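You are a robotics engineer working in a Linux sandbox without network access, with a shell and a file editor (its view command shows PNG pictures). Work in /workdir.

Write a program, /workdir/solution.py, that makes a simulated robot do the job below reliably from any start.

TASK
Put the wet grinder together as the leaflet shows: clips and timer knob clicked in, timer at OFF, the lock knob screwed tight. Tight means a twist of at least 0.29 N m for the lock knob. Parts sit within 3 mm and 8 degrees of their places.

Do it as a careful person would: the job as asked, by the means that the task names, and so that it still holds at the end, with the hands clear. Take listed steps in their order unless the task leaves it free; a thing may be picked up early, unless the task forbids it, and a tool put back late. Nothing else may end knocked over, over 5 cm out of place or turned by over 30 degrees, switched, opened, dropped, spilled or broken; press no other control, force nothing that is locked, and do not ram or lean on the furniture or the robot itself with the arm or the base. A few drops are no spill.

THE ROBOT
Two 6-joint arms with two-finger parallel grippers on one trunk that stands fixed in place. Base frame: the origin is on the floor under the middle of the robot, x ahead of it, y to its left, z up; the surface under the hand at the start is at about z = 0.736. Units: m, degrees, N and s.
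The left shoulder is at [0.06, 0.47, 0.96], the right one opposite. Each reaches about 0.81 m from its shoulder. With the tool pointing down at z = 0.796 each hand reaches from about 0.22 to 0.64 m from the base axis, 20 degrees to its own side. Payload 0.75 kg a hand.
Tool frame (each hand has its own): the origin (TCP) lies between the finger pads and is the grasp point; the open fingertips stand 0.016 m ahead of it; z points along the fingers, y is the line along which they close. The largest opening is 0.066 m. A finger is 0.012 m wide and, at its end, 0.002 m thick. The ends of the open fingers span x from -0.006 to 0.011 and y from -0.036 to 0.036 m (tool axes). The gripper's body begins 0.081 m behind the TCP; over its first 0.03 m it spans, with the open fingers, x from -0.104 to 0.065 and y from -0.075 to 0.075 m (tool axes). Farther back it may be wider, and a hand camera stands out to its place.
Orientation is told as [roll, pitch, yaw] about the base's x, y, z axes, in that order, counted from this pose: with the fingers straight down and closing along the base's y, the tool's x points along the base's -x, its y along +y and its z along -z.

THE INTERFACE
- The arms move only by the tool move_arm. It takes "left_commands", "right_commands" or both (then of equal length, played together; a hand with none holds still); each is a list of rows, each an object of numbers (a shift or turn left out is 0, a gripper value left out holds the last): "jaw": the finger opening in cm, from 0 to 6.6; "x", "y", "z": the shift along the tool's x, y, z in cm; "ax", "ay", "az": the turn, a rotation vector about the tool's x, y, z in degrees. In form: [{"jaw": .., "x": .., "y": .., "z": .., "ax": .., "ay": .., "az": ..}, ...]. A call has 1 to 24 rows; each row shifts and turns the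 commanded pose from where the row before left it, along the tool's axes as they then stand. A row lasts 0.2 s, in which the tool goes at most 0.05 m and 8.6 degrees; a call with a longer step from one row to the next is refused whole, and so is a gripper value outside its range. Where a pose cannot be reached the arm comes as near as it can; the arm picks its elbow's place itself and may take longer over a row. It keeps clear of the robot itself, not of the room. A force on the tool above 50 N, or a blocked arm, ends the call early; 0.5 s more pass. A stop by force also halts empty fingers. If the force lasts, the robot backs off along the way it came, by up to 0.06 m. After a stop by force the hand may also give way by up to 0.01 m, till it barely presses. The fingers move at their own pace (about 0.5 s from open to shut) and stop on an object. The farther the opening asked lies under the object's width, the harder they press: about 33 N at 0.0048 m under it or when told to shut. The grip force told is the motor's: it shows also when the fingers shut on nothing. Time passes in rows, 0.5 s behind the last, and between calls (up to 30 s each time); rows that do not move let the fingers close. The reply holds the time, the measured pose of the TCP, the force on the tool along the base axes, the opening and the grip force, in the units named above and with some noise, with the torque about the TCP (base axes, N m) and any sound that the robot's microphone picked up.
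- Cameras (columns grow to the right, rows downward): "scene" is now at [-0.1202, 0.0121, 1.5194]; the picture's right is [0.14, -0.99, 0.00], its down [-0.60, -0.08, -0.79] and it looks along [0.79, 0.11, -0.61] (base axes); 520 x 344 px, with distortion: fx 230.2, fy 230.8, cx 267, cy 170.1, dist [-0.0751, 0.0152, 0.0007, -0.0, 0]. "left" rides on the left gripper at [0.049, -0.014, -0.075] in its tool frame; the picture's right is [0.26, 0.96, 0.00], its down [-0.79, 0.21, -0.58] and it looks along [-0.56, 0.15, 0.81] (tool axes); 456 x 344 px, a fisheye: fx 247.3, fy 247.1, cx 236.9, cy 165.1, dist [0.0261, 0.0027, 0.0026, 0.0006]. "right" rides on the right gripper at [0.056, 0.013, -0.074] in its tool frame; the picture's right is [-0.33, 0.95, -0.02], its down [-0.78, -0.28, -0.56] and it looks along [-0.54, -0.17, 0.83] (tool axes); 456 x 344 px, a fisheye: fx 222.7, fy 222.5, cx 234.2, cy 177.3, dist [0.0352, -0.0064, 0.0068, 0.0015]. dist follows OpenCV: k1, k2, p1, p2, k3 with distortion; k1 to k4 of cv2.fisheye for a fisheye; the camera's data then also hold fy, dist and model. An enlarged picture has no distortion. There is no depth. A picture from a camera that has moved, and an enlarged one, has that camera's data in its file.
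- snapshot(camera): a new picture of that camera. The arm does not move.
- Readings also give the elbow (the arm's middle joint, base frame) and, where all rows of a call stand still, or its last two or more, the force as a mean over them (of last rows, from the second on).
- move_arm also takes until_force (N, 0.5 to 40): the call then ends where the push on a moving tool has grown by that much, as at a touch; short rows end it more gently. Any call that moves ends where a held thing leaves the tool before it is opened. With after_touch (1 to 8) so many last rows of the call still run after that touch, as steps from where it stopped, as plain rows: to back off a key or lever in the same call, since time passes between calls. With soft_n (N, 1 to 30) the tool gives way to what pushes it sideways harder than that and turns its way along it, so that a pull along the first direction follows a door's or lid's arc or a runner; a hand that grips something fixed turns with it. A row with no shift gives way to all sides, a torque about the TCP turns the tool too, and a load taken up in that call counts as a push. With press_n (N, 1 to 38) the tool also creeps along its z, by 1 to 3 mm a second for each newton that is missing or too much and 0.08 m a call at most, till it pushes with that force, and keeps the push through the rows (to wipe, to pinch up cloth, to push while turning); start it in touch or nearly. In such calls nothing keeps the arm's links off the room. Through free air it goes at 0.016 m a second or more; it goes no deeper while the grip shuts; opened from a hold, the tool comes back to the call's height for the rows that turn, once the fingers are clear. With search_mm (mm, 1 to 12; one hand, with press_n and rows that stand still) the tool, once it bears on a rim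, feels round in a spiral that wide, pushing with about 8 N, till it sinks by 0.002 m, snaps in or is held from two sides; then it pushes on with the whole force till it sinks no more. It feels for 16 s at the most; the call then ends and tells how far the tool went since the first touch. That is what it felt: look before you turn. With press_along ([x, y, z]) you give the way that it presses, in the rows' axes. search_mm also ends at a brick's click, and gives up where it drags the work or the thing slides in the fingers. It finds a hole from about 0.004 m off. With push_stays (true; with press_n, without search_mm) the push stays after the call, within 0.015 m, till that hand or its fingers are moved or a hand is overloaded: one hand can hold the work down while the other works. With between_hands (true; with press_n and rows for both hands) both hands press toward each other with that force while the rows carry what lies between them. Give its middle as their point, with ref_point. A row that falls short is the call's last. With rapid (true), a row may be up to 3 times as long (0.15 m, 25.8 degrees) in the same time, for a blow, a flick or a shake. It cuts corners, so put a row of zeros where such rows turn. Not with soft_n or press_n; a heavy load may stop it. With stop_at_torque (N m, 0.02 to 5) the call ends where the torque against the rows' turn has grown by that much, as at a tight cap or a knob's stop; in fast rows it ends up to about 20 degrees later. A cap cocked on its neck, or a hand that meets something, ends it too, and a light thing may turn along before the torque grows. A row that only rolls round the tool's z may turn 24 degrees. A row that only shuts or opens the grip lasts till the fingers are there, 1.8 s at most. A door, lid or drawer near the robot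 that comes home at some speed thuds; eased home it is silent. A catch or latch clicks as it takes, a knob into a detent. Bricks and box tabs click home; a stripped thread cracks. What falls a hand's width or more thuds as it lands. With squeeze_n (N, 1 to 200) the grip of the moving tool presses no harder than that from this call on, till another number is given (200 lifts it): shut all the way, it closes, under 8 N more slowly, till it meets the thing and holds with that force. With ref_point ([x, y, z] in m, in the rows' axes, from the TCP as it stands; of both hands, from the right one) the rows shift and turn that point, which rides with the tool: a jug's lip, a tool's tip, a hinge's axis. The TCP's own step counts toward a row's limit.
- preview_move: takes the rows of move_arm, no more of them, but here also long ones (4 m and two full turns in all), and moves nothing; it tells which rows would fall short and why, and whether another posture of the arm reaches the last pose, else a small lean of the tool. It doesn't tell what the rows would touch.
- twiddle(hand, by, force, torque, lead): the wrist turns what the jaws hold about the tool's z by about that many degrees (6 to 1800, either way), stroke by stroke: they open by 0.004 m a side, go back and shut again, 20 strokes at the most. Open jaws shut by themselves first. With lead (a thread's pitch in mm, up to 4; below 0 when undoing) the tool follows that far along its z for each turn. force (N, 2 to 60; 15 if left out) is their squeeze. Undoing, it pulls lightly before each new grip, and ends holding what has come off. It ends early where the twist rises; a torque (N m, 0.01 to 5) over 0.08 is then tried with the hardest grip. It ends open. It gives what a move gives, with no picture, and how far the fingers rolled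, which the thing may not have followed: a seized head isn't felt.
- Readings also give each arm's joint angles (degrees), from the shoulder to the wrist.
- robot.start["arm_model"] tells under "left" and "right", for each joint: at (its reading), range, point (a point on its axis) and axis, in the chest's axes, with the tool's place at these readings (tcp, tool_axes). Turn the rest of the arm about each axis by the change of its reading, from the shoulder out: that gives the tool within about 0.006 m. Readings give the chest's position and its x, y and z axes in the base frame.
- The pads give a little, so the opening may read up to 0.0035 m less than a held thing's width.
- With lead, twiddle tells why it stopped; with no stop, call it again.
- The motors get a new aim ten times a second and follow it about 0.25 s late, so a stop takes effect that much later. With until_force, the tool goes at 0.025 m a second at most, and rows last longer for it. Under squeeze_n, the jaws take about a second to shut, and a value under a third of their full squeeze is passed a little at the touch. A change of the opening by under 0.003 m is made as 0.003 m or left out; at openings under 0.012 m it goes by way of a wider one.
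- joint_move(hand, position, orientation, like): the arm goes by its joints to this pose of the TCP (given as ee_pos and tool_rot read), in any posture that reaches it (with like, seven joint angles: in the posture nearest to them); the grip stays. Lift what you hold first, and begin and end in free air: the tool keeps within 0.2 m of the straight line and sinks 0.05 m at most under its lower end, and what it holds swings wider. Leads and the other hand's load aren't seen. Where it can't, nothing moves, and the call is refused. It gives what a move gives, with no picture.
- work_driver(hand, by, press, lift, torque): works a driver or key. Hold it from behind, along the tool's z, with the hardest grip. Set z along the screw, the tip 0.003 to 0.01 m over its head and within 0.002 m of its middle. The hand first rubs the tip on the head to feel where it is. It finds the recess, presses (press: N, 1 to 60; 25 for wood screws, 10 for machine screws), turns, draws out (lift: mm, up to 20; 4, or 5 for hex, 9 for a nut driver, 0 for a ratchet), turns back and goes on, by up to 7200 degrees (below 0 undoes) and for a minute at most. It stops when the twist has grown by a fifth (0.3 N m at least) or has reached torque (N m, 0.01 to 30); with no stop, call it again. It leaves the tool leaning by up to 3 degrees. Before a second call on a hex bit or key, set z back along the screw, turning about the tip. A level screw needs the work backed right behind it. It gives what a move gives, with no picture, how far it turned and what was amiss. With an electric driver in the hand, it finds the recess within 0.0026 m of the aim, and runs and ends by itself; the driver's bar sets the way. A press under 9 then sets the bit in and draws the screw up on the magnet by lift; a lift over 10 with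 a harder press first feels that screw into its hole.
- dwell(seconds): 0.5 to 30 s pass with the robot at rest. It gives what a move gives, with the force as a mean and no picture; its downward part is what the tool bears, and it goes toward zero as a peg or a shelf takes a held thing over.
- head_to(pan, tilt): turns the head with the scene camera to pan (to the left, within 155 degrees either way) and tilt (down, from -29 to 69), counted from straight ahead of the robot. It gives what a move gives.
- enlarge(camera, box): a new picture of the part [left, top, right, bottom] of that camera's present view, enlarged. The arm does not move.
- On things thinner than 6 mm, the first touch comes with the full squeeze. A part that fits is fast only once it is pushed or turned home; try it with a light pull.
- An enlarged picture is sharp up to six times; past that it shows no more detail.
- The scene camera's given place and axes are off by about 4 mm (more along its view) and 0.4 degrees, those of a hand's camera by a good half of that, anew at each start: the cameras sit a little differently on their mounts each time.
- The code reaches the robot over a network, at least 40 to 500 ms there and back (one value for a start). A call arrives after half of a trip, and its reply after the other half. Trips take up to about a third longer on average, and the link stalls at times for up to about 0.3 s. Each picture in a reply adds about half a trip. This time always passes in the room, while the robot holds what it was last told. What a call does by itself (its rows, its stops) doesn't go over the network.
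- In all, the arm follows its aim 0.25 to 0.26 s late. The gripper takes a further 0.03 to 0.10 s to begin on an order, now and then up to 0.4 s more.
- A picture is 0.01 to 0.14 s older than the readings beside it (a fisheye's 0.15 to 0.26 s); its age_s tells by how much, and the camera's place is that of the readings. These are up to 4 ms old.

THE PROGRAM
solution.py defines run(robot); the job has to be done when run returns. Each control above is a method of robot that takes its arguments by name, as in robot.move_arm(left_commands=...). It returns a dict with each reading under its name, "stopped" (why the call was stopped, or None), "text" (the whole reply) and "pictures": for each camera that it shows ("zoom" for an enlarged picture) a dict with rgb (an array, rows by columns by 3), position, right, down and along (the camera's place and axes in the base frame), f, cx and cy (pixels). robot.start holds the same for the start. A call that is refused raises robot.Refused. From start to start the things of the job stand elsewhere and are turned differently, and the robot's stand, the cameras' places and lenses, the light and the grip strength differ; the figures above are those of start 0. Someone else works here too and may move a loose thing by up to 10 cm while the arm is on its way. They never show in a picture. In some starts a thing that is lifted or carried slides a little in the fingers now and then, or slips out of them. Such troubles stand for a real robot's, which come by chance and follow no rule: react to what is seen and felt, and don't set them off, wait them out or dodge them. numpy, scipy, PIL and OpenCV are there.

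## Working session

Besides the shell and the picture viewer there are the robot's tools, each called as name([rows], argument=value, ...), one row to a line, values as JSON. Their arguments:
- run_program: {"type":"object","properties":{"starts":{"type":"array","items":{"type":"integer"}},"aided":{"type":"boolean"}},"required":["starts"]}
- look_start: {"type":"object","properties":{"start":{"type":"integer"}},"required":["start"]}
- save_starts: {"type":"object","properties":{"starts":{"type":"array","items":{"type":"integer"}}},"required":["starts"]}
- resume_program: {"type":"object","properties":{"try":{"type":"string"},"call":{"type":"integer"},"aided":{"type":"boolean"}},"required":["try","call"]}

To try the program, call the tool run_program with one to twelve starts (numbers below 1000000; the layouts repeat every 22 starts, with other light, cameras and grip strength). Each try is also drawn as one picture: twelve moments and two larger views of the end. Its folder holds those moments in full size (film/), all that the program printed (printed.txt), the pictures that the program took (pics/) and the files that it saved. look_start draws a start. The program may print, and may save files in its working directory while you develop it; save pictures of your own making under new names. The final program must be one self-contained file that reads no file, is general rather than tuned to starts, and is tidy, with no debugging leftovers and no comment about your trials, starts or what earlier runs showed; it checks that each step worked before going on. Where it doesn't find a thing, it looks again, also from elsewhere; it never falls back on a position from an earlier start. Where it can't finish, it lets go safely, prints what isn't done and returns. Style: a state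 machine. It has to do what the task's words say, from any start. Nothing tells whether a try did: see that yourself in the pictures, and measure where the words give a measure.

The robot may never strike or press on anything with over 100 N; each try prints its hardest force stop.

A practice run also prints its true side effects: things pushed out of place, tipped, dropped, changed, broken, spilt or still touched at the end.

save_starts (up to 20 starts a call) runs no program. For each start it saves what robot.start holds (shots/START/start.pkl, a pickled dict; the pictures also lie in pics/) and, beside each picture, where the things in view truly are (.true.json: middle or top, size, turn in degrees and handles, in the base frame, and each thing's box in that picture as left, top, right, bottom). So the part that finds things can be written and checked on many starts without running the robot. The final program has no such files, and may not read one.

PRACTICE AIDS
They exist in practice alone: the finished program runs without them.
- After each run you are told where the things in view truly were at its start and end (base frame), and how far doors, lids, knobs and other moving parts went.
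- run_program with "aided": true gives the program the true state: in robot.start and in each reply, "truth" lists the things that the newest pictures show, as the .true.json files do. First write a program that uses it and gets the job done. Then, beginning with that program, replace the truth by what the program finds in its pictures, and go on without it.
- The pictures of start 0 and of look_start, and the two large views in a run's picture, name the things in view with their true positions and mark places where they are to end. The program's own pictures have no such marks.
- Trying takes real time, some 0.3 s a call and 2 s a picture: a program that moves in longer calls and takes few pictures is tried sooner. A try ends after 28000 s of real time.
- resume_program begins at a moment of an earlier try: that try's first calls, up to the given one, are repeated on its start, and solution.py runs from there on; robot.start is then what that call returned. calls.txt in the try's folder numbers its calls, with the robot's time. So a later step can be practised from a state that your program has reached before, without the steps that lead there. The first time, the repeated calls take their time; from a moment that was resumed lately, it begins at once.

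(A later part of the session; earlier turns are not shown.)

run_program(starts=[0,1,2,3,4,5,6,7,8,9,10,11], aided=true)

```text
start 0: the program ran to its end; ended at 1301 s after 652 calls; force stops 1, the hardest at 50 N; side effects: none; picture: runs/042_start0/film.png
truly, at the start (base frame, m): grinder motor base middle [0.596, 0.03, 0.845], turned -89.0 degrees; drive coupling middle [0.418, -0.153, 0.751], turned 49.0 degrees; grinder drum middle [0.5, 0.331, 0.791], turned 11.0 degrees; seal collar middle [0.384, -0.247, 0.75], turned -4.0 degrees; roller cradle middle [0.687, -0.236, 0.778], turned 76.0 degrees; roller stone middle [0.562, -0.151, 0.773], turned 152.0 degrees; batter wiper middle [0.704, -0.355, 0.767], turned 80.0 degrees; roller stone middle [0.557, -0.284, 0.773], turned 85.0 degrees; batter wiper middle [0.514, -0.353, 0.767], turned 113.0 degrees; thrust washer middle [0.4, -0.288, 0.75], turned -83.0 degrees; drum cover middle [0.767, 0.286, 0.759], turned -15.0 degrees; axle clip middle [0.439, -0.21, 0.75], turned 93.0 degrees; axle clip middle [0.478, -0.256, 0.75], turned -153.0 degrees; lock knob middle [0.419, -0.365, 0.76], turned -104.0 degrees; timer knob middle [0.45, -0.307, 0.758], turned 152.0 degrees; parts board middle [0.558, -0.279, 0.743], turned -93.0 degrees
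truly, at the end (base frame, m): grinder motor base middle [0.416, 0.002, 0.845], turned -93.0 degrees; grinder drum middle [0.438, 0.001, 0.875], turned -17.0 degrees; roller cradle middle [0.437, 0.001, 0.883], turned -94.0 degrees; roller stone middle [0.44, 0.047, 0.871], turned 86.0 degrees; batter wiper middle [0.375, 0.005, 0.88], turned 87.0 degrees; roller stone middle [0.434, -0.045, 0.871], turned 86.0 degrees; batter wiper middle [0.5, -0.004, 0.88], turned -94.0 degrees; pressure sleeve middle [0.438, 0.001, 0.925], turned -164.0 degrees; thrust washer middle [0.438, 0.001, 0.939], turned -109.0 degrees; drum cover middle [0.437, 0.001, 0.925], turned -31.0 degrees; axle clip middle [0.443, 0.074, 0.89], turned -94.0 degrees; axle clip middle [0.432, -0.073, 0.89], turned 85.0 degrees; lock knob middle [0.438, 0.001, 0.957], turned -51.0 degrees; timer knob middle [0.313, -0.056, 0.833], turned -92.0 degrees
the sleeve lies another way
the sleeve is not where it was
The grinder is put together.
left: []

start 1: the program ran to its end; ended at 2138 s after 1549 calls; force stops 3, the hardest at 50 N; side effects: none; picture: runs/042_start1/film.png
truly, at the start (base frame, m): grinder motor base middle [0.552, 0.001, 0.847], turned 101.0 degrees; drive coupling middle [0.389, -0.302, 0.754], turned -85.0 degrees; grinder drum middle [0.405, 0.322, 0.793], turned 167.0 degrees; seal collar middle [0.489, -0.312, 0.753], turned 4.0 degrees; roller cradle middle [0.688, -0.251, 0.78], turned -126.0 degrees; roller stone middle [0.552, -0.254, 0.776], turned -76.0 degrees; batter wiper middle [0.709, -0.368, 0.769], turned 136.0 degrees; roller stone middle [0.573, -0.351, 0.775], turned 104.0 degrees; batter wiper middle [0.587, -0.411,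 0.769], turned 87.0 degrees; thrust washer middle [0.439, -0.411, 0.752], turned 4.0 degrees; drum cover middle [0.682, 0.271, 0.761], turned 150.0 degrees; axle clip middle [0.443, -0.353, 0.753], turned -46.0 degrees; axle clip middle [0.545, -0.443, 0.753], turned 51.0 degrees; lock knob middle [0.438, -0.49, 0.762], turned 125.0 degrees; timer knob middle [0.508, -0.374, 0.76], turned 121.0 degrees; parts board middle [0.572, -0.347, 0.745], turned -76.0 degrees
truly, at the end (base frame, m): grinder motor base middle [0.464, -0.012, 0.847], turned 101.0 degrees; grinder drum middle [0.444, -0.016, 0.877], turned 106.0 degrees; roller cradle middle [0.443, -0.016, 0.885], turned 90.0 degrees; roller stone middle [0.444, -0.065, 0.874], turned 90.0 degrees; batter wiper middle [0.506, -0.016, 0.882], turned -90.0 degrees; roller stone middle [0.443, 0.03, 0.874], turned -90.0 degrees; batter wiper middle [0.381, -0.016, 0.882], turned 90.0 degrees; pressure sleeve middle [0.528, 0.381, 0.758], turned -163.0 degrees; thrust washer middle [0.443, -0.016, 0.922], turned 122.0 degrees; drum cover middle [0.445, -0.016, 0.928], turned 119.0 degrees; axle clip middle [0.443, 0.057, 0.892], turned -90.0 degrees; axle clip middle [0.335, 0.049, 0.826], turned -1.0 degrees; lock knob middle [0.443, -0.016, 0.96], turned 89.0 degrees; timer knob middle [0.551, 0.069, 0.835], turned 101.0 degrees
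no hold brings the clip to its place
no hold brings the clip to its place
no hold brings the clip to its place
no hold brings the clip to its place
no hold brings the clip to its place
SKIP clip
the sleeve is not where it was
the right arm was stopped: stopped in row 24 (right hand): the force on the tool passed its limit at 50 N (the readings are from after the stop); the commanded pose is now the measured one
the right arm was stopped: stopped in row 24 (right hand): the force on the tool passed its limit at 50 N (the readings are from after the stop); the commanded pose is now the measured one
no hold brings the sleeve to its place
the right arm was stopped: stopped in row 24 (right hand): the force on the tool passed its limit at 50 N (the readings are from after the stop); the commanded pose is now the measured one
SKIP sleeve
the lock knob does not get tight
the lock knob does not get tight
the lock knob does not get tight
the lock knob does not get tight
the lock knob does not get tight
SKIP lock knob
The grinder is put together.
left: []

start 2: the program ran to its end; ended at 234 s after 125 calls; force stops 1, the hardest at 50 N; side effects: wg drum is still touched; picture: runs/042_start2/film.png
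truly, at the start (base frame, m): grinder motor base middle [0.48, 0.014, 0.843], turned -76.0 degrees; drive coupling middle [0.381, -0.2, 0.754], turned 27.0 degrees; grinder drum middle [0.37, 0.306, 0.792], turned -174.0 degrees; seal collar middle [0.484, -0.307, 0.753], turned 82.0 degrees; roller cradle middle [0.668, -0.265, 0.779], turned 63.0 degrees; roller stone middle [0.556, -0.18, 0.775], turned 118.0 degrees; batter wiper middle [0.662, -0.382, 0.768], turned -79.0 degrees; roller stone middle [0.556, -0.313, 0.775], turned -90.0 degrees; batter wiper middle [0.536, -0.388, 0.768], turned 55.0 degrees; pressure sleeve middle [0.497, 0.421, 0.758], turned -69.0 degrees; thrust washer middle [0.409, -0.269, 0.752], turned 30.0 degrees; drum cover middle [0.641, 0.303, 0.761], turned -139.0 degrees; axle clip middle [0.449, -0.212, 0.759], turned 47.0 degrees; axle clip middle [0.505, -0.254, 0.753], turned 51.0 degrees; lock knob middle [0.424, -0.411, 0.761], turned -63.0 degrees; timer knob middle [0.459, -0.361, 0.76], turned 51.0 degrees
truly, at the end (base frame, m): grinder motor base middle [0.429, 0.008, 0.843], turned -77.0 degrees; drive coupling middle [0.449, 0.012, 0.823], turned -63.0 degrees; grinder drum middle [0.438, 0.014, 0.997], turned -179.0 degrees; seal collar middle [0.484, -0.307, 0.753], turned 82.0 degrees; roller cradle middle [0.668, -0.265, 0.779], turned 63.0 degrees; roller stone middle [0.551, -0.182, 0.774], turned 118.0 degrees; batter wiper middle [0.662, -0.382, 0.768], turned -79.0 degrees; roller stone middle [0.556, -0.313, 0.775], turned -90.0 degrees; batter wiper middle [0.536, -0.388, 0.768], turned 55.0 degrees; pressure sleeve middle [0.497, 0.421, 0.758], turned -69.0 degrees; thrust washer middle [0.409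, -0.269, 0.752], turned 30.0 degrees; drum cover middle [0.641, 0.303, 0.761], turned -139.0 degrees; axle clip middle [0.449, -0.212, 0.759], turned 47.0 degrees; axle clip middle [0.505, -0.254, 0.753], turned 51.0 degrees; lock knob middle [0.424, -0.411, 0.761], turned -63.0 degrees; timer knob middle [0.459, -0.361, 0.76], turned 51.0 degrees
the right arm was stopped: stopped in row 7 (right hand): the arm was blocked; the commanded pose is now the measured one
the right arm was stopped: stopped in row 7 (right hand): the arm was blocked; the commanded pose is now the measured one
the right arm was stopped: stopped in row 8 (right hand): the arm was blocked; the commanded pose is now the measured one
the right arm was stopped: stopped in row 10 (right hand): the arm was blocked; the commanded pose is now the measured one
the right arm was stopped: stopped in row 10 (right hand): the arm was blocked; the commanded pose is now the measured one
the right arm was stopped: stopped in row 7 (right hand): the arm was blocked; the commanded pose is now the measured one
the right arm was stopped: stopped in row 7 (right hand): the arm was blocked; the commanded pose is now the measured one
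the right arm was stopped: stopped in row 4 (right hand): the force on the tool passed its limit at 50 N (the readings are from after the stop); the commanded pose is now the measured one
Not put on: drum, collar, cradle, stone, stone, clip, clip, wiper, wiper, sleeve, washer, lock knob, cover, timer knob
left: ['drum']

start 3: the program ran to its end; ended at 622 s after 390 calls; force stops 3, the hardest at 50 N; side effects: wg drum is still touched; picture: runs/042_start3/film.png
truly, at the start (base frame, m): grinder motor base middle [0.494, 0.064, 0.842], turned -95.0 degrees; drive coupling middle [0.353, -0.15, 0.751], turned -120.0 degrees; grinder drum middle [0.415, 0.338, 0.788], turned 175.0 degrees; seal collar middle [0.431, -0.219, 0.75], turned 115.0 degrees; roller cradle middle [0.615, -0.176, 0.777], turned -112.0 degrees; roller stone middle [0.502, -0.141, 0.773], turned 90.0 degrees; batter wiper middle [0.636, -0.309, 0.766], turned -58.0 degrees; roller stone middle [0.506, -0.248, 0.773], turned 94.0 degrees; batter wiper middle [0.534, -0.322, 0.766], turned 124.0 degrees; pressure sleeve middle [0.606, 0.347, 0.754], turned -131.0 degrees; thrust washer middle [0.348, -0.293, 0.75], turned -64.0 degrees; drum cover middle [0.731, 0.309, 0.757], turned -74.0 degrees; axle clip middle [0.415, -0.151, 0.757], turned 103.0 degrees; axle clip middle [0.354, -0.235, 0.75], turned -158.0 degrees; lock knob middle [0.372, -0.386, 0.759], turned 3.0 degrees; timer knob middle [0.415, -0.281, 0.757], turned -51.0 degrees
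truly, at the end (base frame, m): grinder motor base middle [0.432, 0.046, 0.842], turned -99.0 degrees; drive coupling middle [0.452, 0.043, 0.822], turned 149.0 degrees; grinder drum middle [0.456, 0.039, 0.968], turned 147.0 degrees; seal collar middle [0.431, -0.219, 0.75], turned 115.0 degrees; roller cradle middle [0.615, -0.176, 0.777], turned -112.0 degrees; roller stone middle [0.502, -0.141, 0.773], turned 90.0 degrees; batter wiper middle [0.636, -0.309, 0.766], turned -58.0 degrees; roller stone middle [0.506, -0.248, 0.773], turned 94.0 degrees; batter wiper middle [0.534, -0.322, 0.766], turned 124.0 degrees; pressure sleeve middle [0.606, 0.347, 0.754], turned -131.0 degrees; thrust washer middle [0.348, -0.293, 0.75], turned -64.0 degrees; drum cover middle [0.731, 0.309, 0.757], turned -74.0 degrees; axle clip middle [0.415, -0.151, 0.757], turned 103.0 degrees; axle clip middle [0.354, -0.235, 0.75], turned -158.0 degrees; lock knob middle [0.372, -0.386, 0.759], turned 3.0 degrees; timer knob middle [0.415, -0.281, 0.757], turned -51.0 degrees
the left arm was stopped: stopped in row 7 (left hand): the arm was blocked; the commanded pose is now the measured one
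the left arm was stopped: stopped in row 9 (left hand): the arm was blocked; the commanded pose is now the measured one
the left arm was stopped: stopped in row 5 (left hand): the force on the tool passed its limit at 50 N (the readings are from after the stop); the commanded pose is now the measured one
the left arm was stopped: stopped in row 5 (left hand): the force on the tool passed its limit at 50 N (the readings are from after the stop); the commanded pose is now the measured one
the left arm was stopped: stopped in row 10 (left hand): the arm was blocked; the commanded pose is now the measured one
the left arm was stopped: stopped in row 10 (left hand): the arm was blocked; the commanded pose is now the measured one
the left arm was stopped: stopped in row 5 (left hand): the force on the tool passed its limit at 50 N (the readings are from after the stop); the commanded pose is now the measured one
the left arm was stopped: stopped in row 9 (left hand): the arm was blocked; the commanded pose is now the measured one
Not put on: drum, collar, cradle, stone, stone, clip, clip, wiper, wiper, sleeve, washer, lock knob, cover, timer knob
left: ['drum']

start 4: the program ran to its end; ended at 2016 s after 1260 calls; force stops 2, the hardest at 50 N; side effects: none; picture: runs/042_start4/film.png
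truly, at the start (base frame, m): grinder motor base middle [0.493, 0.037, 0.844], turned -83.0 degrees; drive coupling middle [0.333, -0.192, 0.75], turned 93.0 degrees; grinder drum middle [0.396, 0.334, 0.788], turned 142.0 degrees; seal collar middle [0.449, -0.215, 0.75], turned 175.0 degrees; roller cradle middle [0.636, -0.195, 0.777], turned -54.0 degrees; roller stone middle [0.51, -0.176, 0.773], turned -80.0 degrees; batter wiper middle [0.627, -0.323, 0.766], turned 101.0 degrees; roller stone middle [0.525, -0.279, 0.772], turned 100.0 degrees; batter wiper middle [0.544, -0.372, 0.766], turned 122.0 degrees; thrust washer middle [0.378, -0.326, 0.749], turned -137.0 degrees; drum cover middle [0.696, 0.332, 0.756], turned 132.0 degrees; axle clip middle [0.425, -0.17, 0.756], turned -25.0 degrees; axle clip middle [0.356, -0.256, 0.75], turned -77.0 degrees; lock knob middle [0.405, -0.382, 0.759], turned -122.0 degrees; timer knob middle [0.442, -0.337, 0.757], turned 168.0 degrees; parts board middle [0.525, -0.274, 0.741], turned -80.0 degrees
truly, at the end (base frame, m): grinder motor base middle [0.406, 0.007, 0.844], turned -91.0 degrees; grinder drum middle [0.427, 0.007, 0.874], turned 95.0 degrees; roller cradle middle [0.428, 0.007, 0.882], turned -90.0 degrees; roller stone middle [0.428, 0.056, 0.87], turned -90.0 degrees; batter wiper middle [0.491, 0.007, 0.879], turned -90.0 degrees; roller stone middle [0.428, -0.039, 0.87], turned 89.0 degrees; batter wiper middle [0.365, 0.007, 0.879], turned 90.0 degrees; pressure sleeve middle [0.427, 0.007, 0.924], turned 89.0 degrees; thrust washer middle [0.427, 0.007, 0.938], turned -167.0 degrees; drum cover middle [0.428, 0.007, 0.924], turned 98.0 degrees; axle clip middle [0.428, -0.067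, 0.889], turned 89.0 degrees; axle clip middle [0.303, -0.094, 0.822], turned 56.0 degrees; lock knob middle [0.427, 0.007, 0.957], turned -118.0 degrees; timer knob middle [0.304, -0.056, 0.831], turned -90.0 degrees; parts board middle [0.512, 0.323, 0.739], turned -89.0 degrees
the stone does not go into its place
the stone does not go into its place
the stone does not go into its place
no hold brings the clip to its place
no hold brings the clip to its place
no hold brings the clip to its place
no hold brings the clip to its place
no hold brings the clip to its place
SKIP clip
the clip is not where it was
the sleeve is not where it was
the lock knob does not get tight
the lock knob does not get tight
the lock knob does not get tight
the lock knob does not get tight
the lock knob does not get tight
SKIP lock knob
The grinder is put together.
left: []

start 5: the program ran to its end; ended at 1625 s after 883 calls; force stops 0; side effects: none; picture: runs/042_start5/film.png
truly, at the start (base frame, m): grinder motor base middle [0.476, 0.059, 0.849], turned -82.0 degrees; drive coupling middle [0.325, -0.155, 0.761], turned 99.0 degrees; grinder drum middle [0.365, 0.288, 0.797], turned 142.0 degrees; seal collar middle [0.382, -0.225, 0.76], turned 6.0 degrees; roller cradle middle [0.589, -0.176, 0.786], turned 85.0 degrees; roller stone middle [0.485, -0.153, 0.782], turned 97.0 degrees; batter wiper middle [0.631, -0.323, 0.776], turned -105.0 degrees; roller stone middle [0.501, -0.276, 0.782], turned 109.0 degrees; batter wiper middle [0.477, -0.361, 0.776], turned 105.0 degrees; thrust washer middle [0.352, -0.321, 0.759], turned 130.0 degrees; drum cover middle [0.645, 0.331, 0.767], turned 97.0 degrees; axle clip middle [0.419, -0.195,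 0.76], turned 138.0 degrees; axle clip middle [0.383, -0.145, 0.76], turned 11.0 degrees; lock knob middle [0.375, -0.377, 0.769], turned -115.0 degrees; timer knob middle [0.407, -0.316, 0.767], turned 57.0 degrees; parts board middle [0.497, -0.252, 0.752], turned -83.0 degrees
truly, at the end (base frame, m): grinder motor base middle [0.384, 0.027, 0.849], turned -87.0 degrees; grinder drum middle [0.405, 0.028, 0.877], turned 126.0 degrees; roller cradle middle [0.405, 0.028, 0.885], turned -86.0 degrees; roller stone middle [0.408, -0.017, 0.874], turned -86.0 degrees; batter wiper middle [0.345, 0.024, 0.882], turned 94.0 degrees; roller stone middle [0.402, 0.072, 0.874], turned -86.0 degrees; batter wiper middle [0.465, 0.032, 0.882], turned -86.0 degrees; pressure sleeve middle [0.405, 0.028, 0.925], turned 18.0 degrees; thrust washer middle [0.405, 0.028, 0.939], turned 89.0 degrees; drum cover middle [0.405, 0.028, 0.926], turned 54.0 degrees; axle clip middle [0.41, -0.043, 0.892], turned 93.0 degrees; axle clip middle [0.4, 0.098, 0.892], turned -85.0 degrees; lock knob middle [0.405, 0.028, 0.956], turned -43.0 degrees; timer knob middle [0.292, -0.04, 0.837], turned -87.0 degrees; parts board middle [0.457, 0.318, 0.749], turned -83.0 degrees
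the left arm was stopped: stopped in row 1 (left hand): the arm was blocked; the commanded pose is now the measured one
the cradle is not where it was
the fingers did not get hold of the clip
the wiper does not go into its place
the wiper does not go into its place
The grinder is put together.
left: []

start 6: the program ran to its end; ended at 1157 s after 535 calls; force stops 2, the hardest at 50 N; side effects: none; picture: runs/042_start6/film.png
truly, at the start (base frame, m): grinder motor base middle [0.469, 0.034, 0.851], turned -97.0 degrees; drive coupling middle [0.359, -0.156, 0.76], turned -79.0 degrees; grinder drum middle [0.37, 0.333, 0.797], turned -3.0 degrees; seal collar middle [0.354, -0.204, 0.759], turned -84.0 degrees; roller cradle middle [0.626, -0.222, 0.786], turned 87.0 degrees; roller stone middle [0.517, -0.18, 0.781], turned 85.0 degrees; batter wiper middle [0.591, -0.354, 0.775], turned -31.0 degrees; roller stone middle [0.512, -0.263, 0.782], turned 73.0 degrees; batter wiper middle [0.514, -0.352, 0.775], turned -151.0 degrees; pressure sleeve middle [0.52, 0.407, 0.763], turned -145.0 degrees; thrust washer middle [0.353, -0.278, 0.759], turned -29.0 degrees; drum cover middle [0.617, 0.299, 0.765], turned 138.0 degrees; axle clip middle [0.437, -0.161, 0.759], turned -45.0 degrees; axle clip middle [0.442, -0.289, 0.759], turned -41.0 degrees; lock knob middle [0.344, -0.393, 0.768], turned -172.0 degrees; timer knob middle [0.414, -0.326, 0.766], turned -5.0 degrees
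truly, at the end (base frame, m): grinder motor base middle [0.393, 0.023, 0.851], turned -101.0 degrees; grinder drum middle [0.414, 0.019, 0.879], turned -29.0 degrees; roller cradle middle [0.414, 0.019, 0.888], turned 78.0 degrees; roller stone middle [0.424, 0.062, 0.876], turned 78.0 degrees; batter wiper middle [0.474, 0.008, 0.885], turned -100.0 degrees; roller stone middle [0.405, -0.025, 0.876], turned 78.0 degrees; batter wiper middle [0.354, 0.032, 0.885], turned 78.0 degrees; pressure sleeve middle [0.414, 0.019, 0.928], turned 173.0 degrees; thrust washer middle [0.414, 0.019, 0.942], turned 46.0 degrees; drum cover middle [0.414, 0.019, 0.929], turned 108.0 degrees; axle clip middle [0.429, 0.09, 0.894], turned -97.0 degrees; axle clip middle [0.303, -0.063, 0.829], turned 23.0 degrees; lock knob middle [0.414, 0.019, 0.96], turned -62.0 degrees; timer knob middle [0.285, -0.02, 0.838], turned -99.0 degrees; parts board middle [0.51, 0.322, 0.748], turned -90.0 degrees
the right arm was stopped: stopped in row 5 (right hand): the force on the tool passed its limit at 50 N (the readings are from after the stop); the commanded pose is now the measured one
the right arm was stopped: stopped in row 6 (right hand): the force on the tool passed its limit at 50 N (the readings are from after the stop); the commanded pose is now the measured one
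the fingers did not get hold of the clip
no hold brings the clip to its place
no hold brings the clip to its place
no hold brings the clip to its place
no hold brings the clip to its place
no hold brings the clip to its place
SKIP clip
the wiper does not go into its place
the left arm was stopped: stopped in row 5 (left hand): the held thing left the tool; the commanded pose is now the measured one
the cover has slipped out of the fingers
The grinder is put together.
left: []

start 7: the program ran to its end; ended at 1361 s after 783 calls; force stops 1, the hardest at 50 N; side effects: none; picture: runs/042_start7/film.png
truly, at the start (base frame, m): grinder motor base middle [0.574, 0.039, 0.842], turned 86.0 degrees; drive coupling middle [0.418, -0.191, 0.752], turned 61.0 degrees; grinder drum middle [0.397, 0.275, 0.79], turned 10.0 degrees; seal collar middle [0.416, -0.269, 0.751], turned 128.0 degrees; roller cradle middle [0.681, -0.268, 0.777], turned -81.0 degrees; roller stone middle [0.569, -0.224, 0.774], turned 89.0 degrees; batter wiper middle [0.676, -0.412, 0.767], turned 173.0 degrees; roller stone middle [0.555, -0.31, 0.773], turned 82.0 degrees; batter wiper middle [0.481, -0.332, 0.767], turned 49.0 degrees; pressure sleeve middle [0.529, 0.416, 0.756], turned -174.0 degrees; thrust washer middle [0.389, -0.3, 0.751], turned -71.0 degrees; drum cover middle [0.629, 0.339, 0.759], turned -143.0 degrees; axle clip middle [0.485, -0.211, 0.758], turned 34.0 degrees; axle clip middle [0.454, -0.224, 0.751], turned 52.0 degrees; lock knob middle [0.401, -0.381, 0.76], turned 76.0 degrees; timer knob middle [0.447, -0.352, 0.758], turned -13.0 degrees
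truly, at the end (base frame, m): grinder motor base middle [0.44, -0.012, 0.842], turned 87.0 degrees; grinder drum middle [0.42, -0.011, 0.87], turned -50.0 degrees; roller cradle middle [0.42, -0.01, 0.878], turned -93.0 degrees; roller stone middle [0.422, 0.032, 0.867], turned 88.0 degrees; batter wiper middle [0.36, -0.007, 0.875], turned 87.0 degrees; roller stone middle [0.417, -0.054, 0.867], turned 87.0 degrees; batter wiper middle [0.479, -0.014, 0.875], turned -93.0 degrees; pressure sleeve middle [0.529, 0.416, 0.756], turned -174.0 degrees; thrust washer middle [0.42, -0.011, 0.913], turned -93.0 degrees; drum cover middle [0.42, -0.011, 0.918], turned 173.0 degrees; axle clip middle [0.423, 0.06, 0.885], turned -95.0 degrees; lock knob middle [0.42, -0.011, 0.949], turned -8.0 degrees; timer knob middle [0.539, 0.044, 0.83], turned 88.0 degrees; parts board middle [0.522, 0.323, 0.742], turned -76.0 degrees
no hold brings the clip to its place
no hold brings the clip to its place
no hold brings the clip to its place
no hold brings the clip to its place
no hold brings the clip to its place
SKIP clip
the clip does not go into its place
the right arm was stopped: stopped in row 21 (right hand): the force on the tool passed its limit at 50 N (the readings are from after the stop); the commanded pose is now the measured one
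the right arm does not reach that far
the right arm does not reach that far
the right arm does not reach that far
the right arm does not reach that far
SKIP sleeve
the fingers did not get hold of the washer
the washer is not to be seen
the washer is not to be seen
the washer is not to be seen
the washer is not where it was
SKIP washer
the lock knob does not get tight
The grinder is put together.
left: []

start 8: the program ran to its end; ended at 351 s after 171 calls; force stops 7, the hardest at 50 N; side effects: wg stone1 is still touched; picture: runs/042_start8/film.png
truly, at the start (base frame, m): grinder motor base middle [0.497, 0.112, 0.855], turned -98.0 degrees; drive coupling middle [0.358, -0.126, 0.761], turned 24.0 degrees; grinder drum middle [0.321, 0.399, 0.8], turned -99.0 degrees; seal collar middle [0.336, -0.192, 0.76], turned -81.0 degrees; roller cradle middle [0.645, -0.142, 0.788], turned -169.0 degrees; roller stone middle [0.516, -0.098, 0.783], turned 95.0 degrees; batter wiper middle [0.595, -0.259, 0.777], turned -146.0 degrees; roller stone middle [0.526, -0.195, 0.783], turned -85.0 degrees; batter wiper middle [0.518, -0.266, 0.777], turned -89.0 degrees; pressure sleeve middle [0.507, 0.493, 0.765], turned 1.0 degrees; thrust washer middle [0.346, -0.24, 0.76], turned 54.0 degrees; drum cover middle [0.624, 0.417, 0.768], turned 46.0 degrees; axle clip middle [0.441, -0.11, 0.767], turned 23.0 degrees; axle clip middle [0.435, -0.148, 0.76], turned 124.0 degrees; lock knob middle [0.372, -0.323, 0.77], turned -164.0 degrees; timer knob middle [0.42, -0.249, 0.768], turned 15.0 degrees
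truly, at the end (base frame, m): grinder motor base middle [0.384, 0.094, 0.855], turned -98.0 degrees; grinder drum middle [0.406, 0.09, 0.884], turned -130.0 degrees; roller cradle middle [0.406, 0.091, 0.893], turned -98.0 degrees; roller stone middle [0.516, -0.098, 0.784], turned 95.0 degrees; batter wiper middle [0.595, -0.259, 0.777], turned -146.0 degrees; roller stone middle [0.356, -0.089, 0.857], turned -142.0 degrees; batter wiper middle [0.518, -0.266, 0.777], turned -89.0 degrees; pressure sleeve middle [0.507, 0.493, 0.765], turned 1.0 degrees; thrust washer middle [0.346, -0.24, 0.76], turned 54.0 degrees; drum cover middle [0.624, 0.417, 0.768], turned 46.0 degrees; axle clip middle [0.441, -0.11, 0.767], turned 23.0 degrees; axle clip middle [0.435, -0.148, 0.76], turned 123.0 degrees; lock knob middle [0.372, -0.323, 0.77], turned -164.0 degrees; timer knob middle [0.42, -0.249, 0.768], turned 15.0 degrees; parts board middle [0.522, -0.191, 0.753], turned -85.0 degrees
the right arm was stopped: stopped in row 6 (right hand): the force on the tool passed its limit at 50 N (the readings are from after the stop); the commanded pose is now the measured one
the right arm was stopped: stopped in row 6 (right hand): the force on the tool passed its limit at 50 N (the readings are from after the stop); the commanded pose is now the measured one
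the right arm was stopped: stopped in row 5 (right hand): the force on the tool passed its limit at 50 N (the readings are from after the stop); the commanded pose is now the measured one
the left arm was stopped: stopped in row 6 (left hand): the arm was blocked; the commanded pose is now the measured one
the left arm was stopped: stopped in row 7 (left hand): the force on the tool passed its limit at 50 N (the readings are from after the stop); the commanded pose is now the measured one
the left arm was stopped: stopped in row 6 (left hand): the force on the tool passed its limit at 50 N (the readings are from after the stop); the commanded pose is now the measured one
the left arm was stopped: stopped in row 5 (left hand): the force on the tool passed its limit at 50 N (the readings are from after the stop); the commanded pose is now the measured one
the left arm was stopped: stopped in row 4 (left hand): the force on the tool passed its limit at 50 N (the readings are from after the stop); the commanded pose is now the measured one
Not put on: stone, stone, clip, clip, wiper, wiper, sleeve, washer, lock knob, cover, timer knob
left: ['stone']

start 9: the program ran to its end; ended at 994 s after 570 calls; force stops 1, the hardest at 50 N; side effects: none; picture: runs/042_start9/film.png
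truly, at the start (base frame, m): grinder motor base middle [0.464, -0.025, 0.851], turned -105.0 degrees; drive coupling middle [0.319, -0.24, 0.756], turned 156.0 degrees; grinder drum middle [0.374, 0.299, 0.795], turned -61.0 degrees; seal collar middle [0.306, -0.312, 0.755], turned 138.0 degrees; roller cradle middle [0.594, -0.287, 0.783], turned 132.0 degrees; roller stone middle [0.469, -0.258, 0.778], turned 94.0 degrees; batter wiper middle [0.614, -0.399, 0.772], turned 120.0 degrees; roller stone middle [0.475, -0.333, 0.779], turned 80.0 degrees; batter wiper middle [0.425, -0.375, 0.772], turned 2.0 degrees; thrust washer middle [0.301, -0.396, 0.755], turned -64.0 degrees; drum cover middle [0.64, 0.259, 0.763], turned -22.0 degrees; axle clip middle [0.368, -0.277, 0.762], turned 25.0 degrees; axle clip middle [0.404, -0.306, 0.762], turned 40.0 degrees; lock knob middle [0.331, -0.439, 0.765], turned 145.0 degrees; timer knob middle [0.365, -0.399, 0.763], turned -122.0 degrees; parts board middle [0.474, -0.347, 0.747], turned -86.0 degrees
truly, at the end (base frame, m): grinder motor base middle [0.385, -0.016, 0.851], turned -106.0 degrees; grinder drum middle [0.406, -0.022, 0.881], turned -56.0 degrees; roller cradle middle [0.405, -0.022, 0.89], turned -107.0 degrees; roller stone middle [0.392, -0.066, 0.878], turned 73.0 degrees; batter wiper middle [0.344, -0.004, 0.887], turned 76.0 degrees; roller stone middle [0.418, 0.022, 0.878], turned 73.0 degrees; batter wiper middle [0.466, -0.04, 0.887], turned -107.0 degrees; pressure sleeve middle [0.406, -0.022, 0.932], turned -75.0 degrees; thrust washer middle [0.405, -0.022, 0.946], turned -90.0 degrees; drum cover middle [0.405, -0.021, 0.933], turned -67.0 degrees; axle clip middle [0.427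, 0.05, 0.897], turned -105.0 degrees; axle clip middle [0.384, -0.094, 0.897], turned 68.0 degrees; lock knob middle [0.406, -0.022, 0.965], turned -120.0 degrees; timer knob middle [0.269, -0.051, 0.839], turned -106.0 degrees; parts board middle [0.474, -0.347, 0.747], turned -86.0 degrees
the sleeve is not where it was
The grinder is put together.
left: []

start 10: the program ran to its end; ended at 127 s after 71 calls; force stops 0; side effects: none; picture: runs/042_start10/film.png
truly, at the start (base frame, m): grinder motor base middle [0.532, -0.067, 0.852], turned -90.0 degrees; drive coupling middle [0.289, -0.261, 0.758], turned -79.0 degrees; grinder drum middle [0.417, 0.165, 0.796], turned -160.0 degrees; seal collar middle [0.399, -0.34, 0.757], turned -58.0 degrees; roller cradle middle [0.587, -0.307, 0.784], turned -89.0 degrees; roller stone middle [0.476, -0.287, 0.78], turned 92.0 degrees; batter wiper middle [0.575, -0.447, 0.773], turned -107.0 degrees; roller stone middle [0.48, -0.366, 0.78], turned 87.0 degrees; batter wiper middle [0.453, -0.462, 0.773], turned -15.0 degrees; pressure sleeve middle [0.542, 0.3, 0.761], turned -18.0 degrees; thrust washer middle [0.336, -0.428, 0.756], turned 48.0 degrees; drum cover middle [0.742, 0.2, 0.764], turned 23.0 degrees; axle clip middle [0.419, -0.266, 0.757], turned 96.0 degrees; axle clip middle [0.312, -0.387, 0.757], turned 136.0 degrees; lock knob middle [0.28, -0.474, 0.756], turned 120.0 degrees; timer knob middle [0.382, -0.433, 0.764], turned 40.0 degrees
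truly, at the end (base frame, m): grinder motor base middle [0.368, -0.064, 0.852], turned -85.0 degrees; drive coupling middle [0.275, -0.269, 0.754], turned -78.0 degrees; grinder drum middle [0.417, 0.165, 0.796], turned -160.0 degrees; seal collar middle [0.399, -0.34, 0.757], turned -58.0 degrees; roller cradle middle [0.587, -0.307, 0.784], turned -89.0 degrees; roller stone middle [0.476, -0.287, 0.78], turned 92.0 degrees; batter wiper middle [0.575, -0.447, 0.773], turned -107.0 degrees; roller stone middle [0.48, -0.366, 0.78], turned 87.0 degrees; batter wiper middle [0.453, -0.462, 0.773], turned -15.0 degrees; pressure sleeve middle [0.542, 0.3, 0.761], turned -18.0 degrees; thrust washer middle [0.336, -0.428, 0.756], turned 48.0 degrees; drum cover middle [0.742, 0.2, 0.764], turned 23.0 degrees; axle clip middle [0.419, -0.266, 0.757], turned 96.0 degrees; axle clip middle [0.312, -0.387, 0.757], turned 135.0 degrees; lock knob middle [0.28, -0.474, 0.756], turned 120.0 degrees; timer knob middle [0.382, -0.433, 0.764], turned 40.0 degrees
the right arm was stopped: stopped in row 4 (right hand): the held thing left the tool; the commanded pose is now the measured one
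the coupling has slipped out of the fingers
no hold brings the coupling to its place
no hold brings the coupling to its place
no hold brings the coupling to its place
Not put on: coupling, drum, collar, cradle, stone, stone, clip, clip, wiper, wiper, sleeve, washer, lock knob, cover, timer knob
left: ['coupling']

start 11: the program ran to its end; ended at 220 s after 130 calls; force stops 4, the hardest at 50 N; side effects: wg drum is still touched; picture: runs/042_start11/film.png
truly, at the start (base frame, m): grinder motor base middle [0.596, -0.011, 0.853], turned -83.0 degrees; drive coupling middle [0.359, -0.193, 0.76], turned 165.0 degrees; grinder drum middle [0.48, 0.319, 0.799], turned -44.0 degrees; seal collar middle [0.349, -0.269, 0.759], turned 68.0 degrees; roller cradle middle [0.651, -0.256, 0.786], turned -149.0 degrees; roller stone middle [0.52, -0.213, 0.782], turned 90.0 degrees; batter wiper middle [0.603, -0.367, 0.776], turned -175.0 degrees; roller stone middle [0.519, -0.306, 0.782], turned 90.0 degrees; batter wiper middle [0.516, -0.383, 0.776], turned -80.0 degrees; thrust washer middle [0.374, -0.339, 0.759], turned -29.0 degrees; drum cover middle [0.725, 0.28, 0.767], turned -136.0 degrees; axle clip middle [0.45, -0.187, 0.759], turned 94.0 degrees; axle clip middle [0.416, -0.228, 0.759], turned 102.0 degrees; lock knob middle [0.354, -0.398, 0.768], turned -10.0 degrees; timer knob middle [0.431, -0.374, 0.766], turned 67.0 degrees; parts board middle [0.518, -0.302, 0.752], turned -90.0 degrees
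truly, at the end (base frame, m): grinder motor base middle [0.455, 0.001, 0.853], turned -71.0 degrees; drive coupling middle [0.475, 0.008, 0.832], turned 84.0 degrees; grinder drum middle [0.479, 0.005, 0.983], turned -50.0 degrees; seal collar middle [0.349, -0.269, 0.759], turned 68.0 degrees; roller cradle middle [0.651, -0.256, 0.786], turned -149.0 degrees; roller stone middle [0.52, -0.213, 0.782], turned 90.0 degrees; batter wiper middle [0.603, -0.367, 0.776], turned -175.0 degrees; roller stone middle [0.519, -0.306, 0.782], turned 90.0 degrees; batter wiper middle [0.516, -0.383, 0.776], turned -80.0 degrees; pressure sleeve middle [0.614, 0.384, 0.765], turned 67.0 degrees; thrust washer middle [0.374, -0.339, 0.759], turned -29.0 degrees; drum cover middle [0.725, 0.28, 0.767], turned -136.0 degrees; axle clip middle [0.45, -0.187, 0.759], turned 94.0 degrees; axle clip middle [0.416, -0.228, 0.759], turned 102.0 degrees; lock knob middle [0.354, -0.398, 0.768], turned -10.0 degrees; timer knob middle [0.431, -0.374, 0.766], turned 67.0 degrees
the left arm was stopped: stopped in row 11 (left hand): the arm was blocked; the commanded pose is now the measured one
the left arm was stopped: stopped in row 10 (left hand): the arm was blocked; the commanded pose is now the measured one
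the left arm was stopped: stopped in row 9 (left hand): the arm was blocked; the commanded pose is now the measured one
the left arm was stopped: stopped in row 7 (left hand): the arm was blocked; the commanded pose is now the measured one
the left arm was stopped: stopped in row 9 (left hand): the arm was blocked; the commanded pose is now the measured one
the left arm was stopped: stopped in row 5 (left hand): the force on the tool passed its limit at 50 N (the readings are from after the stop); the commanded pose is now the measured one
the left arm was stopped: stopped in row 4 (left hand): the force on the tool passed its limit at 50 N (the readings are from after the stop); the commanded pose is now the measured one
the left arm was stopped: stopped in row 4 (left hand): the force on the tool passed its limit at 50 N (the readings are from after the stop); the commanded pose is now the measured one
Not put on: drum, collar, cradle, stone, stone, clip, clip, wiper, wiper, sleeve, washer, lock knob, cover, timer knob
left: ['drum']
```

View /workdir/runs/042_start0/film.png

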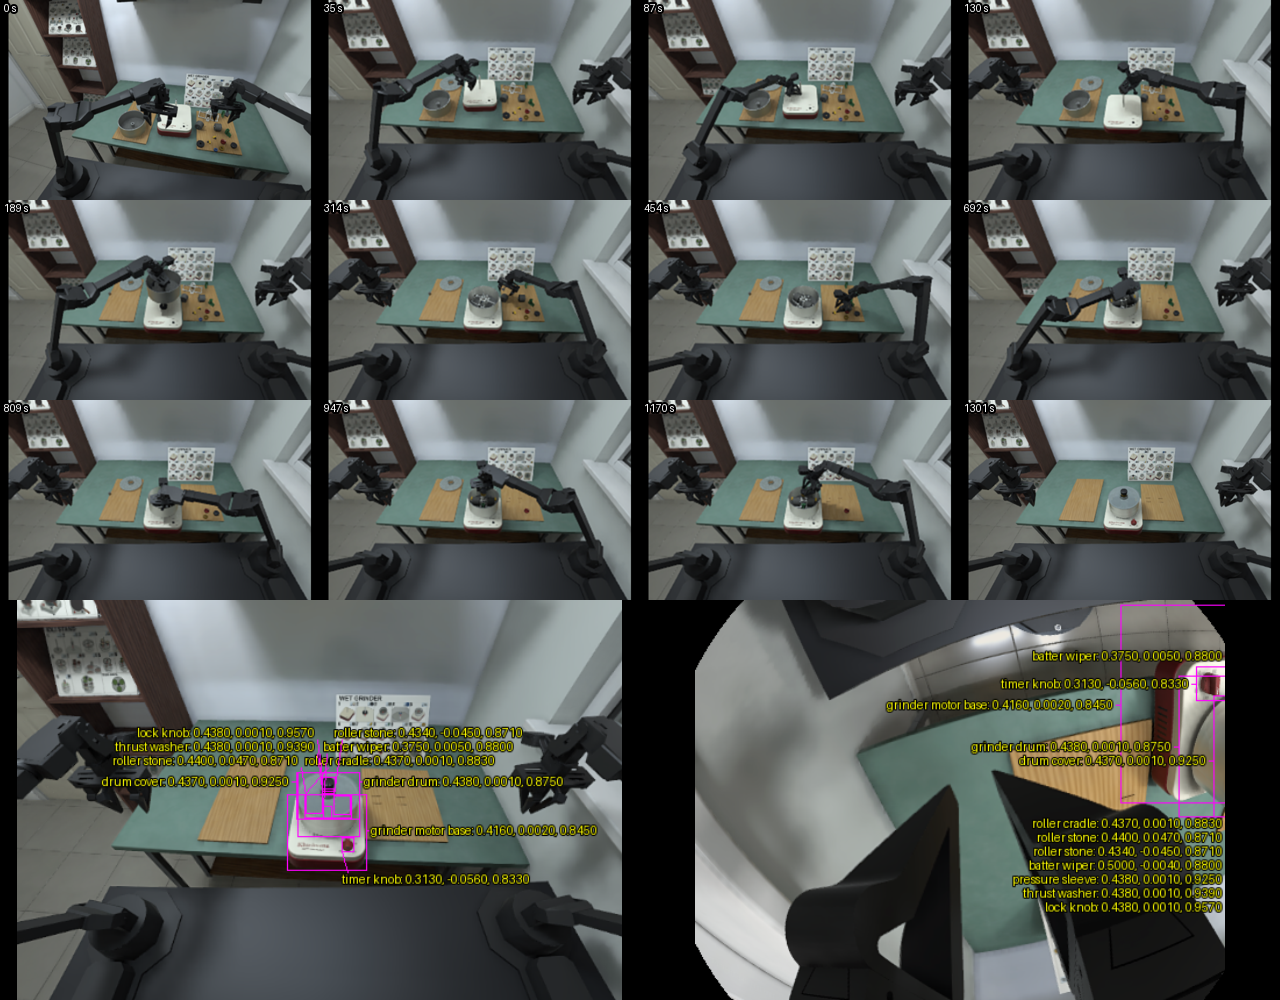

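```bash
cd /workdir
cp -r src /tmp/src_042; ls runs/042_start0 | grep -v '^[vw][0-9]' | head -80; cat tools/l.sh; sed -n 30,145p src/60_planner.py
```

```text
calls.pkl
calls.txt
ck_000_survey_coupling.pkl
ck_011_calibrate_coupling.pkl
ck_041_pull_base_coupling.pkl
ck_065_choose_coupling.pkl
ck_065_pick_coupling.pkl
ck_065_pull_base_coupling.pkl
ck_073_carry_coupling.pkl
ck_074_align_coupling.pkl
ck_077_insert_coupling.pkl
ck_079_release_coupling.pkl
ck_083_choose_coupling.pkl
ck_083_choose_drum.pkl
ck_083_pick_drum.pkl
ck_083_tick_off_coupling.pkl
ck_095_carry_drum.pkl
ck_100_align_drum.pkl
ck_105_insert_drum.pkl
ck_108_release_drum.pkl
ck_111_choose_collar.pkl
ck_111_choose_drum.pkl
ck_111_pick_collar.pkl
ck_111_tick_off_drum.pkl
ck_121_carry_collar.pkl
ck_122_align_collar.pkl
ck_126_insert_collar.pkl
ck_128_release_collar.pkl
ck_132_choose_collar.pkl
ck_132_choose_cradle.pkl
ck_132_pick_cradle.pkl
ck_132_tick_off_collar.pkl
ck_139_carry_cradle.pkl
ck_140_align_cradle.pkl
ck_142_insert_cradle.pkl
ck_144_release_cradle.pkl
ck_148_choose_cradle.pkl
ck_148_choose_stone.pkl
ck_148_tick_off_cradle.pkl
ck_148_turn_cradle_stone.pkl
ck_157_choose_stone.pkl
ck_157_pick_stone.pkl
ck_164_carry_stone.pkl
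ck_166_align_stone.pkl
ck_170_insert_stone.pkl
ck_171_release_stone.pkl
ck_175_choose_stone.pkl
ck_175_tick_off_stone.pkl
ck_175_turn_cradle_stone.pkl
ck_185_choose_stone.pkl
ck_185_turn_cradle_stone.pkl
ck_194_choose_stone.pkl
ck_194_pick_stone.pkl
ck_204_carry_stone.pkl
ck_206_align_stone.pkl
ck_212_insert_stone.pkl
ck_213_release_stone.pkl
ck_217_choose_clip.pkl
ck_217_choose_stone.pkl
ck_217_pick_clip.pkl
ck_217_tick_off_stone.pkl
ck_222_carry_clip.pkl
ck_222_set_aside_clip.pkl
ck_230_choose_clip.pkl
ck_230_turn_cradle_clip.pkl
ck_241_choose_clip.pkl
ck_241_pick_clip.pkl
ck_249_carry_clip.pkl
ck_251_align_clip.pkl
ck_258_insert_clip.pkl
ck_259_release_clip.pkl
ck_263_choose_clip.pkl
ck_263_click_clip.pkl
ck_263_turn_cradle_clip.pkl
ck_271_choose_clip.pkl
ck_271_click_clip.pkl
ck_281_choose_clip.pkl
ck_281_pick_clip.pkl
ck_281_tick_off_clip.pkl
ck_289_carry_clip.pkl
# compact log of a run (default: newest)
for d in $(ls -d /workdir/runs/${1:-$(ls /workdir/runs | tail -1 | cut -c1-3)}*); do echo "## $(basename $d)"; grep -v "${2:-==\|look\|align\|width\|press\|at grip\|mass}" $d/log.txt | cut -c1-${3:-130}; done
        room = min(room, (arm.palm.shape.distance(shaft).min() - 3 * MM) / most)
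    return 1.5 * (2 - room) ** 3 + 100 * max(0.7 - room, 0) ** 2 if room > -0.3 else np.inf


def stop_short(arm, T, opening, obstacles, slack, every=1):
    """The cost of the lack of room around a pose, and how far over it, up to a slack, the hand best stops."""
    best = (np.inf, 0.0)
    for height in np.arange(slack, -MM, -5 * MM):
        cost = crowding(arm, shifted(T, height * UP), opening, obstacles, every=every)
        best = min(best, (cost + 400 * height, height))
        if cost >= best[0]:
            break
    return best


class Options:
    """The poses in which a hand can hold a part that stands somewhere, by hold and by like turn of the part.

    Each of the helps is a cost, a spin of the cradle and a motion that brings the hand where the arm reaches better.
    """
    slack = 0.0  # how much higher the hand may stay where room is short

    def __init__(self, arm, part, where, grips, widths, extra, rise, obstacles, helps=()):
        self.arm, self.widths, self.obstacles = arm, widths, obstacles
        self.poses = (where @ part.sized(part.kind.alike))[None] @ grips[:, None]
        slant = self.poses[..., 2, 1]
        self.cost = np.where((self.poses[..., 2, 2] < 0.05) & (np.abs(slant) < 0.6), extra[:, None] + (slant / 0.3) ** 2, np.inf)
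        fair = np.isfinite(self.cost)
        helps = [(0, 0, np.eye(4)), *helps]
        costs = [cost + sum(strain(arm, pose(z * UP) @ motion @ self.poses[fair], part.mass) for z in (0, rise))
                 for cost, _, motion in helps]
        self.spins = np.zeros(fair.shape)
        self.spins[fair] = np.array([spin for _, spin, _ in helps])[np.argmin(costs, axis=0)]
        self.cost[fair] += np.min(costs, axis=0)
        self.crowding, self.checks = np.zeros(fair.shape), np.zeros(fair.shape, int)

    def spin(self, hold):
        return self.spins[hold, self.cost[hold].argmin()]

    def best(self, hold=None):
        """The cost, the hold and the pose of the best option; the room is checked only as far as is needed."""
        while True:
            h = self.cost.min(1).argmin() if hold is None else hold
            index = h, self.cost[h].argmin()
            if self.checks[index] == 2 or np.isinf(self.cost[index]):
                return self.cost[index], h, self.poses[index]
            every = 1 if self.checks[index] else 11
            cost = stop_short(self.arm, self.poses[index], self.widths[h], self.obstacles, self.slack, every)[0]
            self.cost[index] += cost - self.crowding[index]
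            self.crowding[index], self.checks[index] = cost, self.checks[index] + 1

    def favour(self, other, weight):
        """Prefers, for each hold, the poses in which the wrist stands as in the other's best."""
        best = other.poses[range(len(other.cost)), other.cost.argmin(1)]
        self.cost += weight * ((self.arm.joints(self.poses) - self.arm.joints(best[:, None]))[..., [3, 5]] ** 2).sum(-1)

    def by_hold(self):
        return np.array([self.best(h)[0] for h in range(len(self.cost))])


class Plan:
    """Which arm takes a part in which hold, where it sets it down on the way, and how far the cradle is spun for it."""

    def __init__(self, cost, arm, part, hold, hand, stopover=None, spin=0.0):
        self.cost, self.arm, self.part, self.stopover, self.spin = cost, arm, part, stopover, spin
        self.width = part.kind.holds[hold].width * part.scale
        self.seat, self.hand, self.grip = part.seat, hand, inverse(part.world) @ hand

    def over(self, height):
        """The hand's pose at a height over its hold on the part as that now stands."""
        return self.arm.above(self.part.world @ self.grip, height)


class Planner:
    def __init__(self, scene):
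        self.scene = scene
        self.uneven = []  # places on the boards where nothing should be set down
        self.fouling = {}  # by arm and kind: how near the hand comes to the part itself in each hold

    def rise(self, part):
        """How high over its seat a part is free to move sideways."""
        bottom = apply(part.seat.world, part.cloud())[:, 2].min()
        rim = self.scene.drum.point(self.scene.drum.shape.top * UP)[2] if "cradle" in (part.name, part.kind.on) else 0
        return max(part.entry, rim - bottom) + 10 * MM

    def options(self, arm, part, where, gap, rise, extra, helps=()):
        grips = self.grips(part, part.kind.holds)
        widths = [hold.width * part.scale + gap for hold in part.kind.holds]
        if (arm, part.kind) not in self.fouling:
            self.fouling[arm, part.kind] = np.array([crowding(arm, part.world @ T, width - gap + PICK_GAP, [part], 2.5 * MM)
                                                     for T, width in zip(grips, widths)])
        return Options(arm, part, where, grips, widths, extra + self.fouling[arm, part.kind], rise,
                       self.scene.obstacles(part), helps)

    @staticmethod
    def grips(part, holds):
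        grips = part.sized([hold.T for hold in holds])
        grips[:, :3, 3] += (part.scale - 1) * grips[:, :3, :3] @ FINGERTIP
        return grips

    def spins(self, part):
        angles = np.arange(-180, 180, 15) * DEG if part.kind.on == "cradle" else []
        return [(1 + 0.5 * abs(angle), angle, about(self.scene.base.at, rot_z(angle))) for angle in angles]

    def plan(self, part):
        """The easiest way to bring a part to its seat."""
        arms, own = self.scene.arms, np.array([hold.cost for hold in part.kind.holds])
        take = {arm: self.options(arm, part, part.world, PICK_GAP, HOVER, 0 * own, [(3, 0, arm.leaning(part.at, 12 * DEG))])
                for arm in arms}
        seat, plans = {}, []
        for arm in arms:
            options = self.options(arm, part, part.seat.world, RELEASE_GAP, part.entry + 7 * MM, own, self.spins(part))
            options.slack = part.kind.slack
            seat[arm] = options.by_hold()
            take[arm].favour(options, 0.3 * part.mass)
            costs = take[arm].by_hold() + seat[arm]
```

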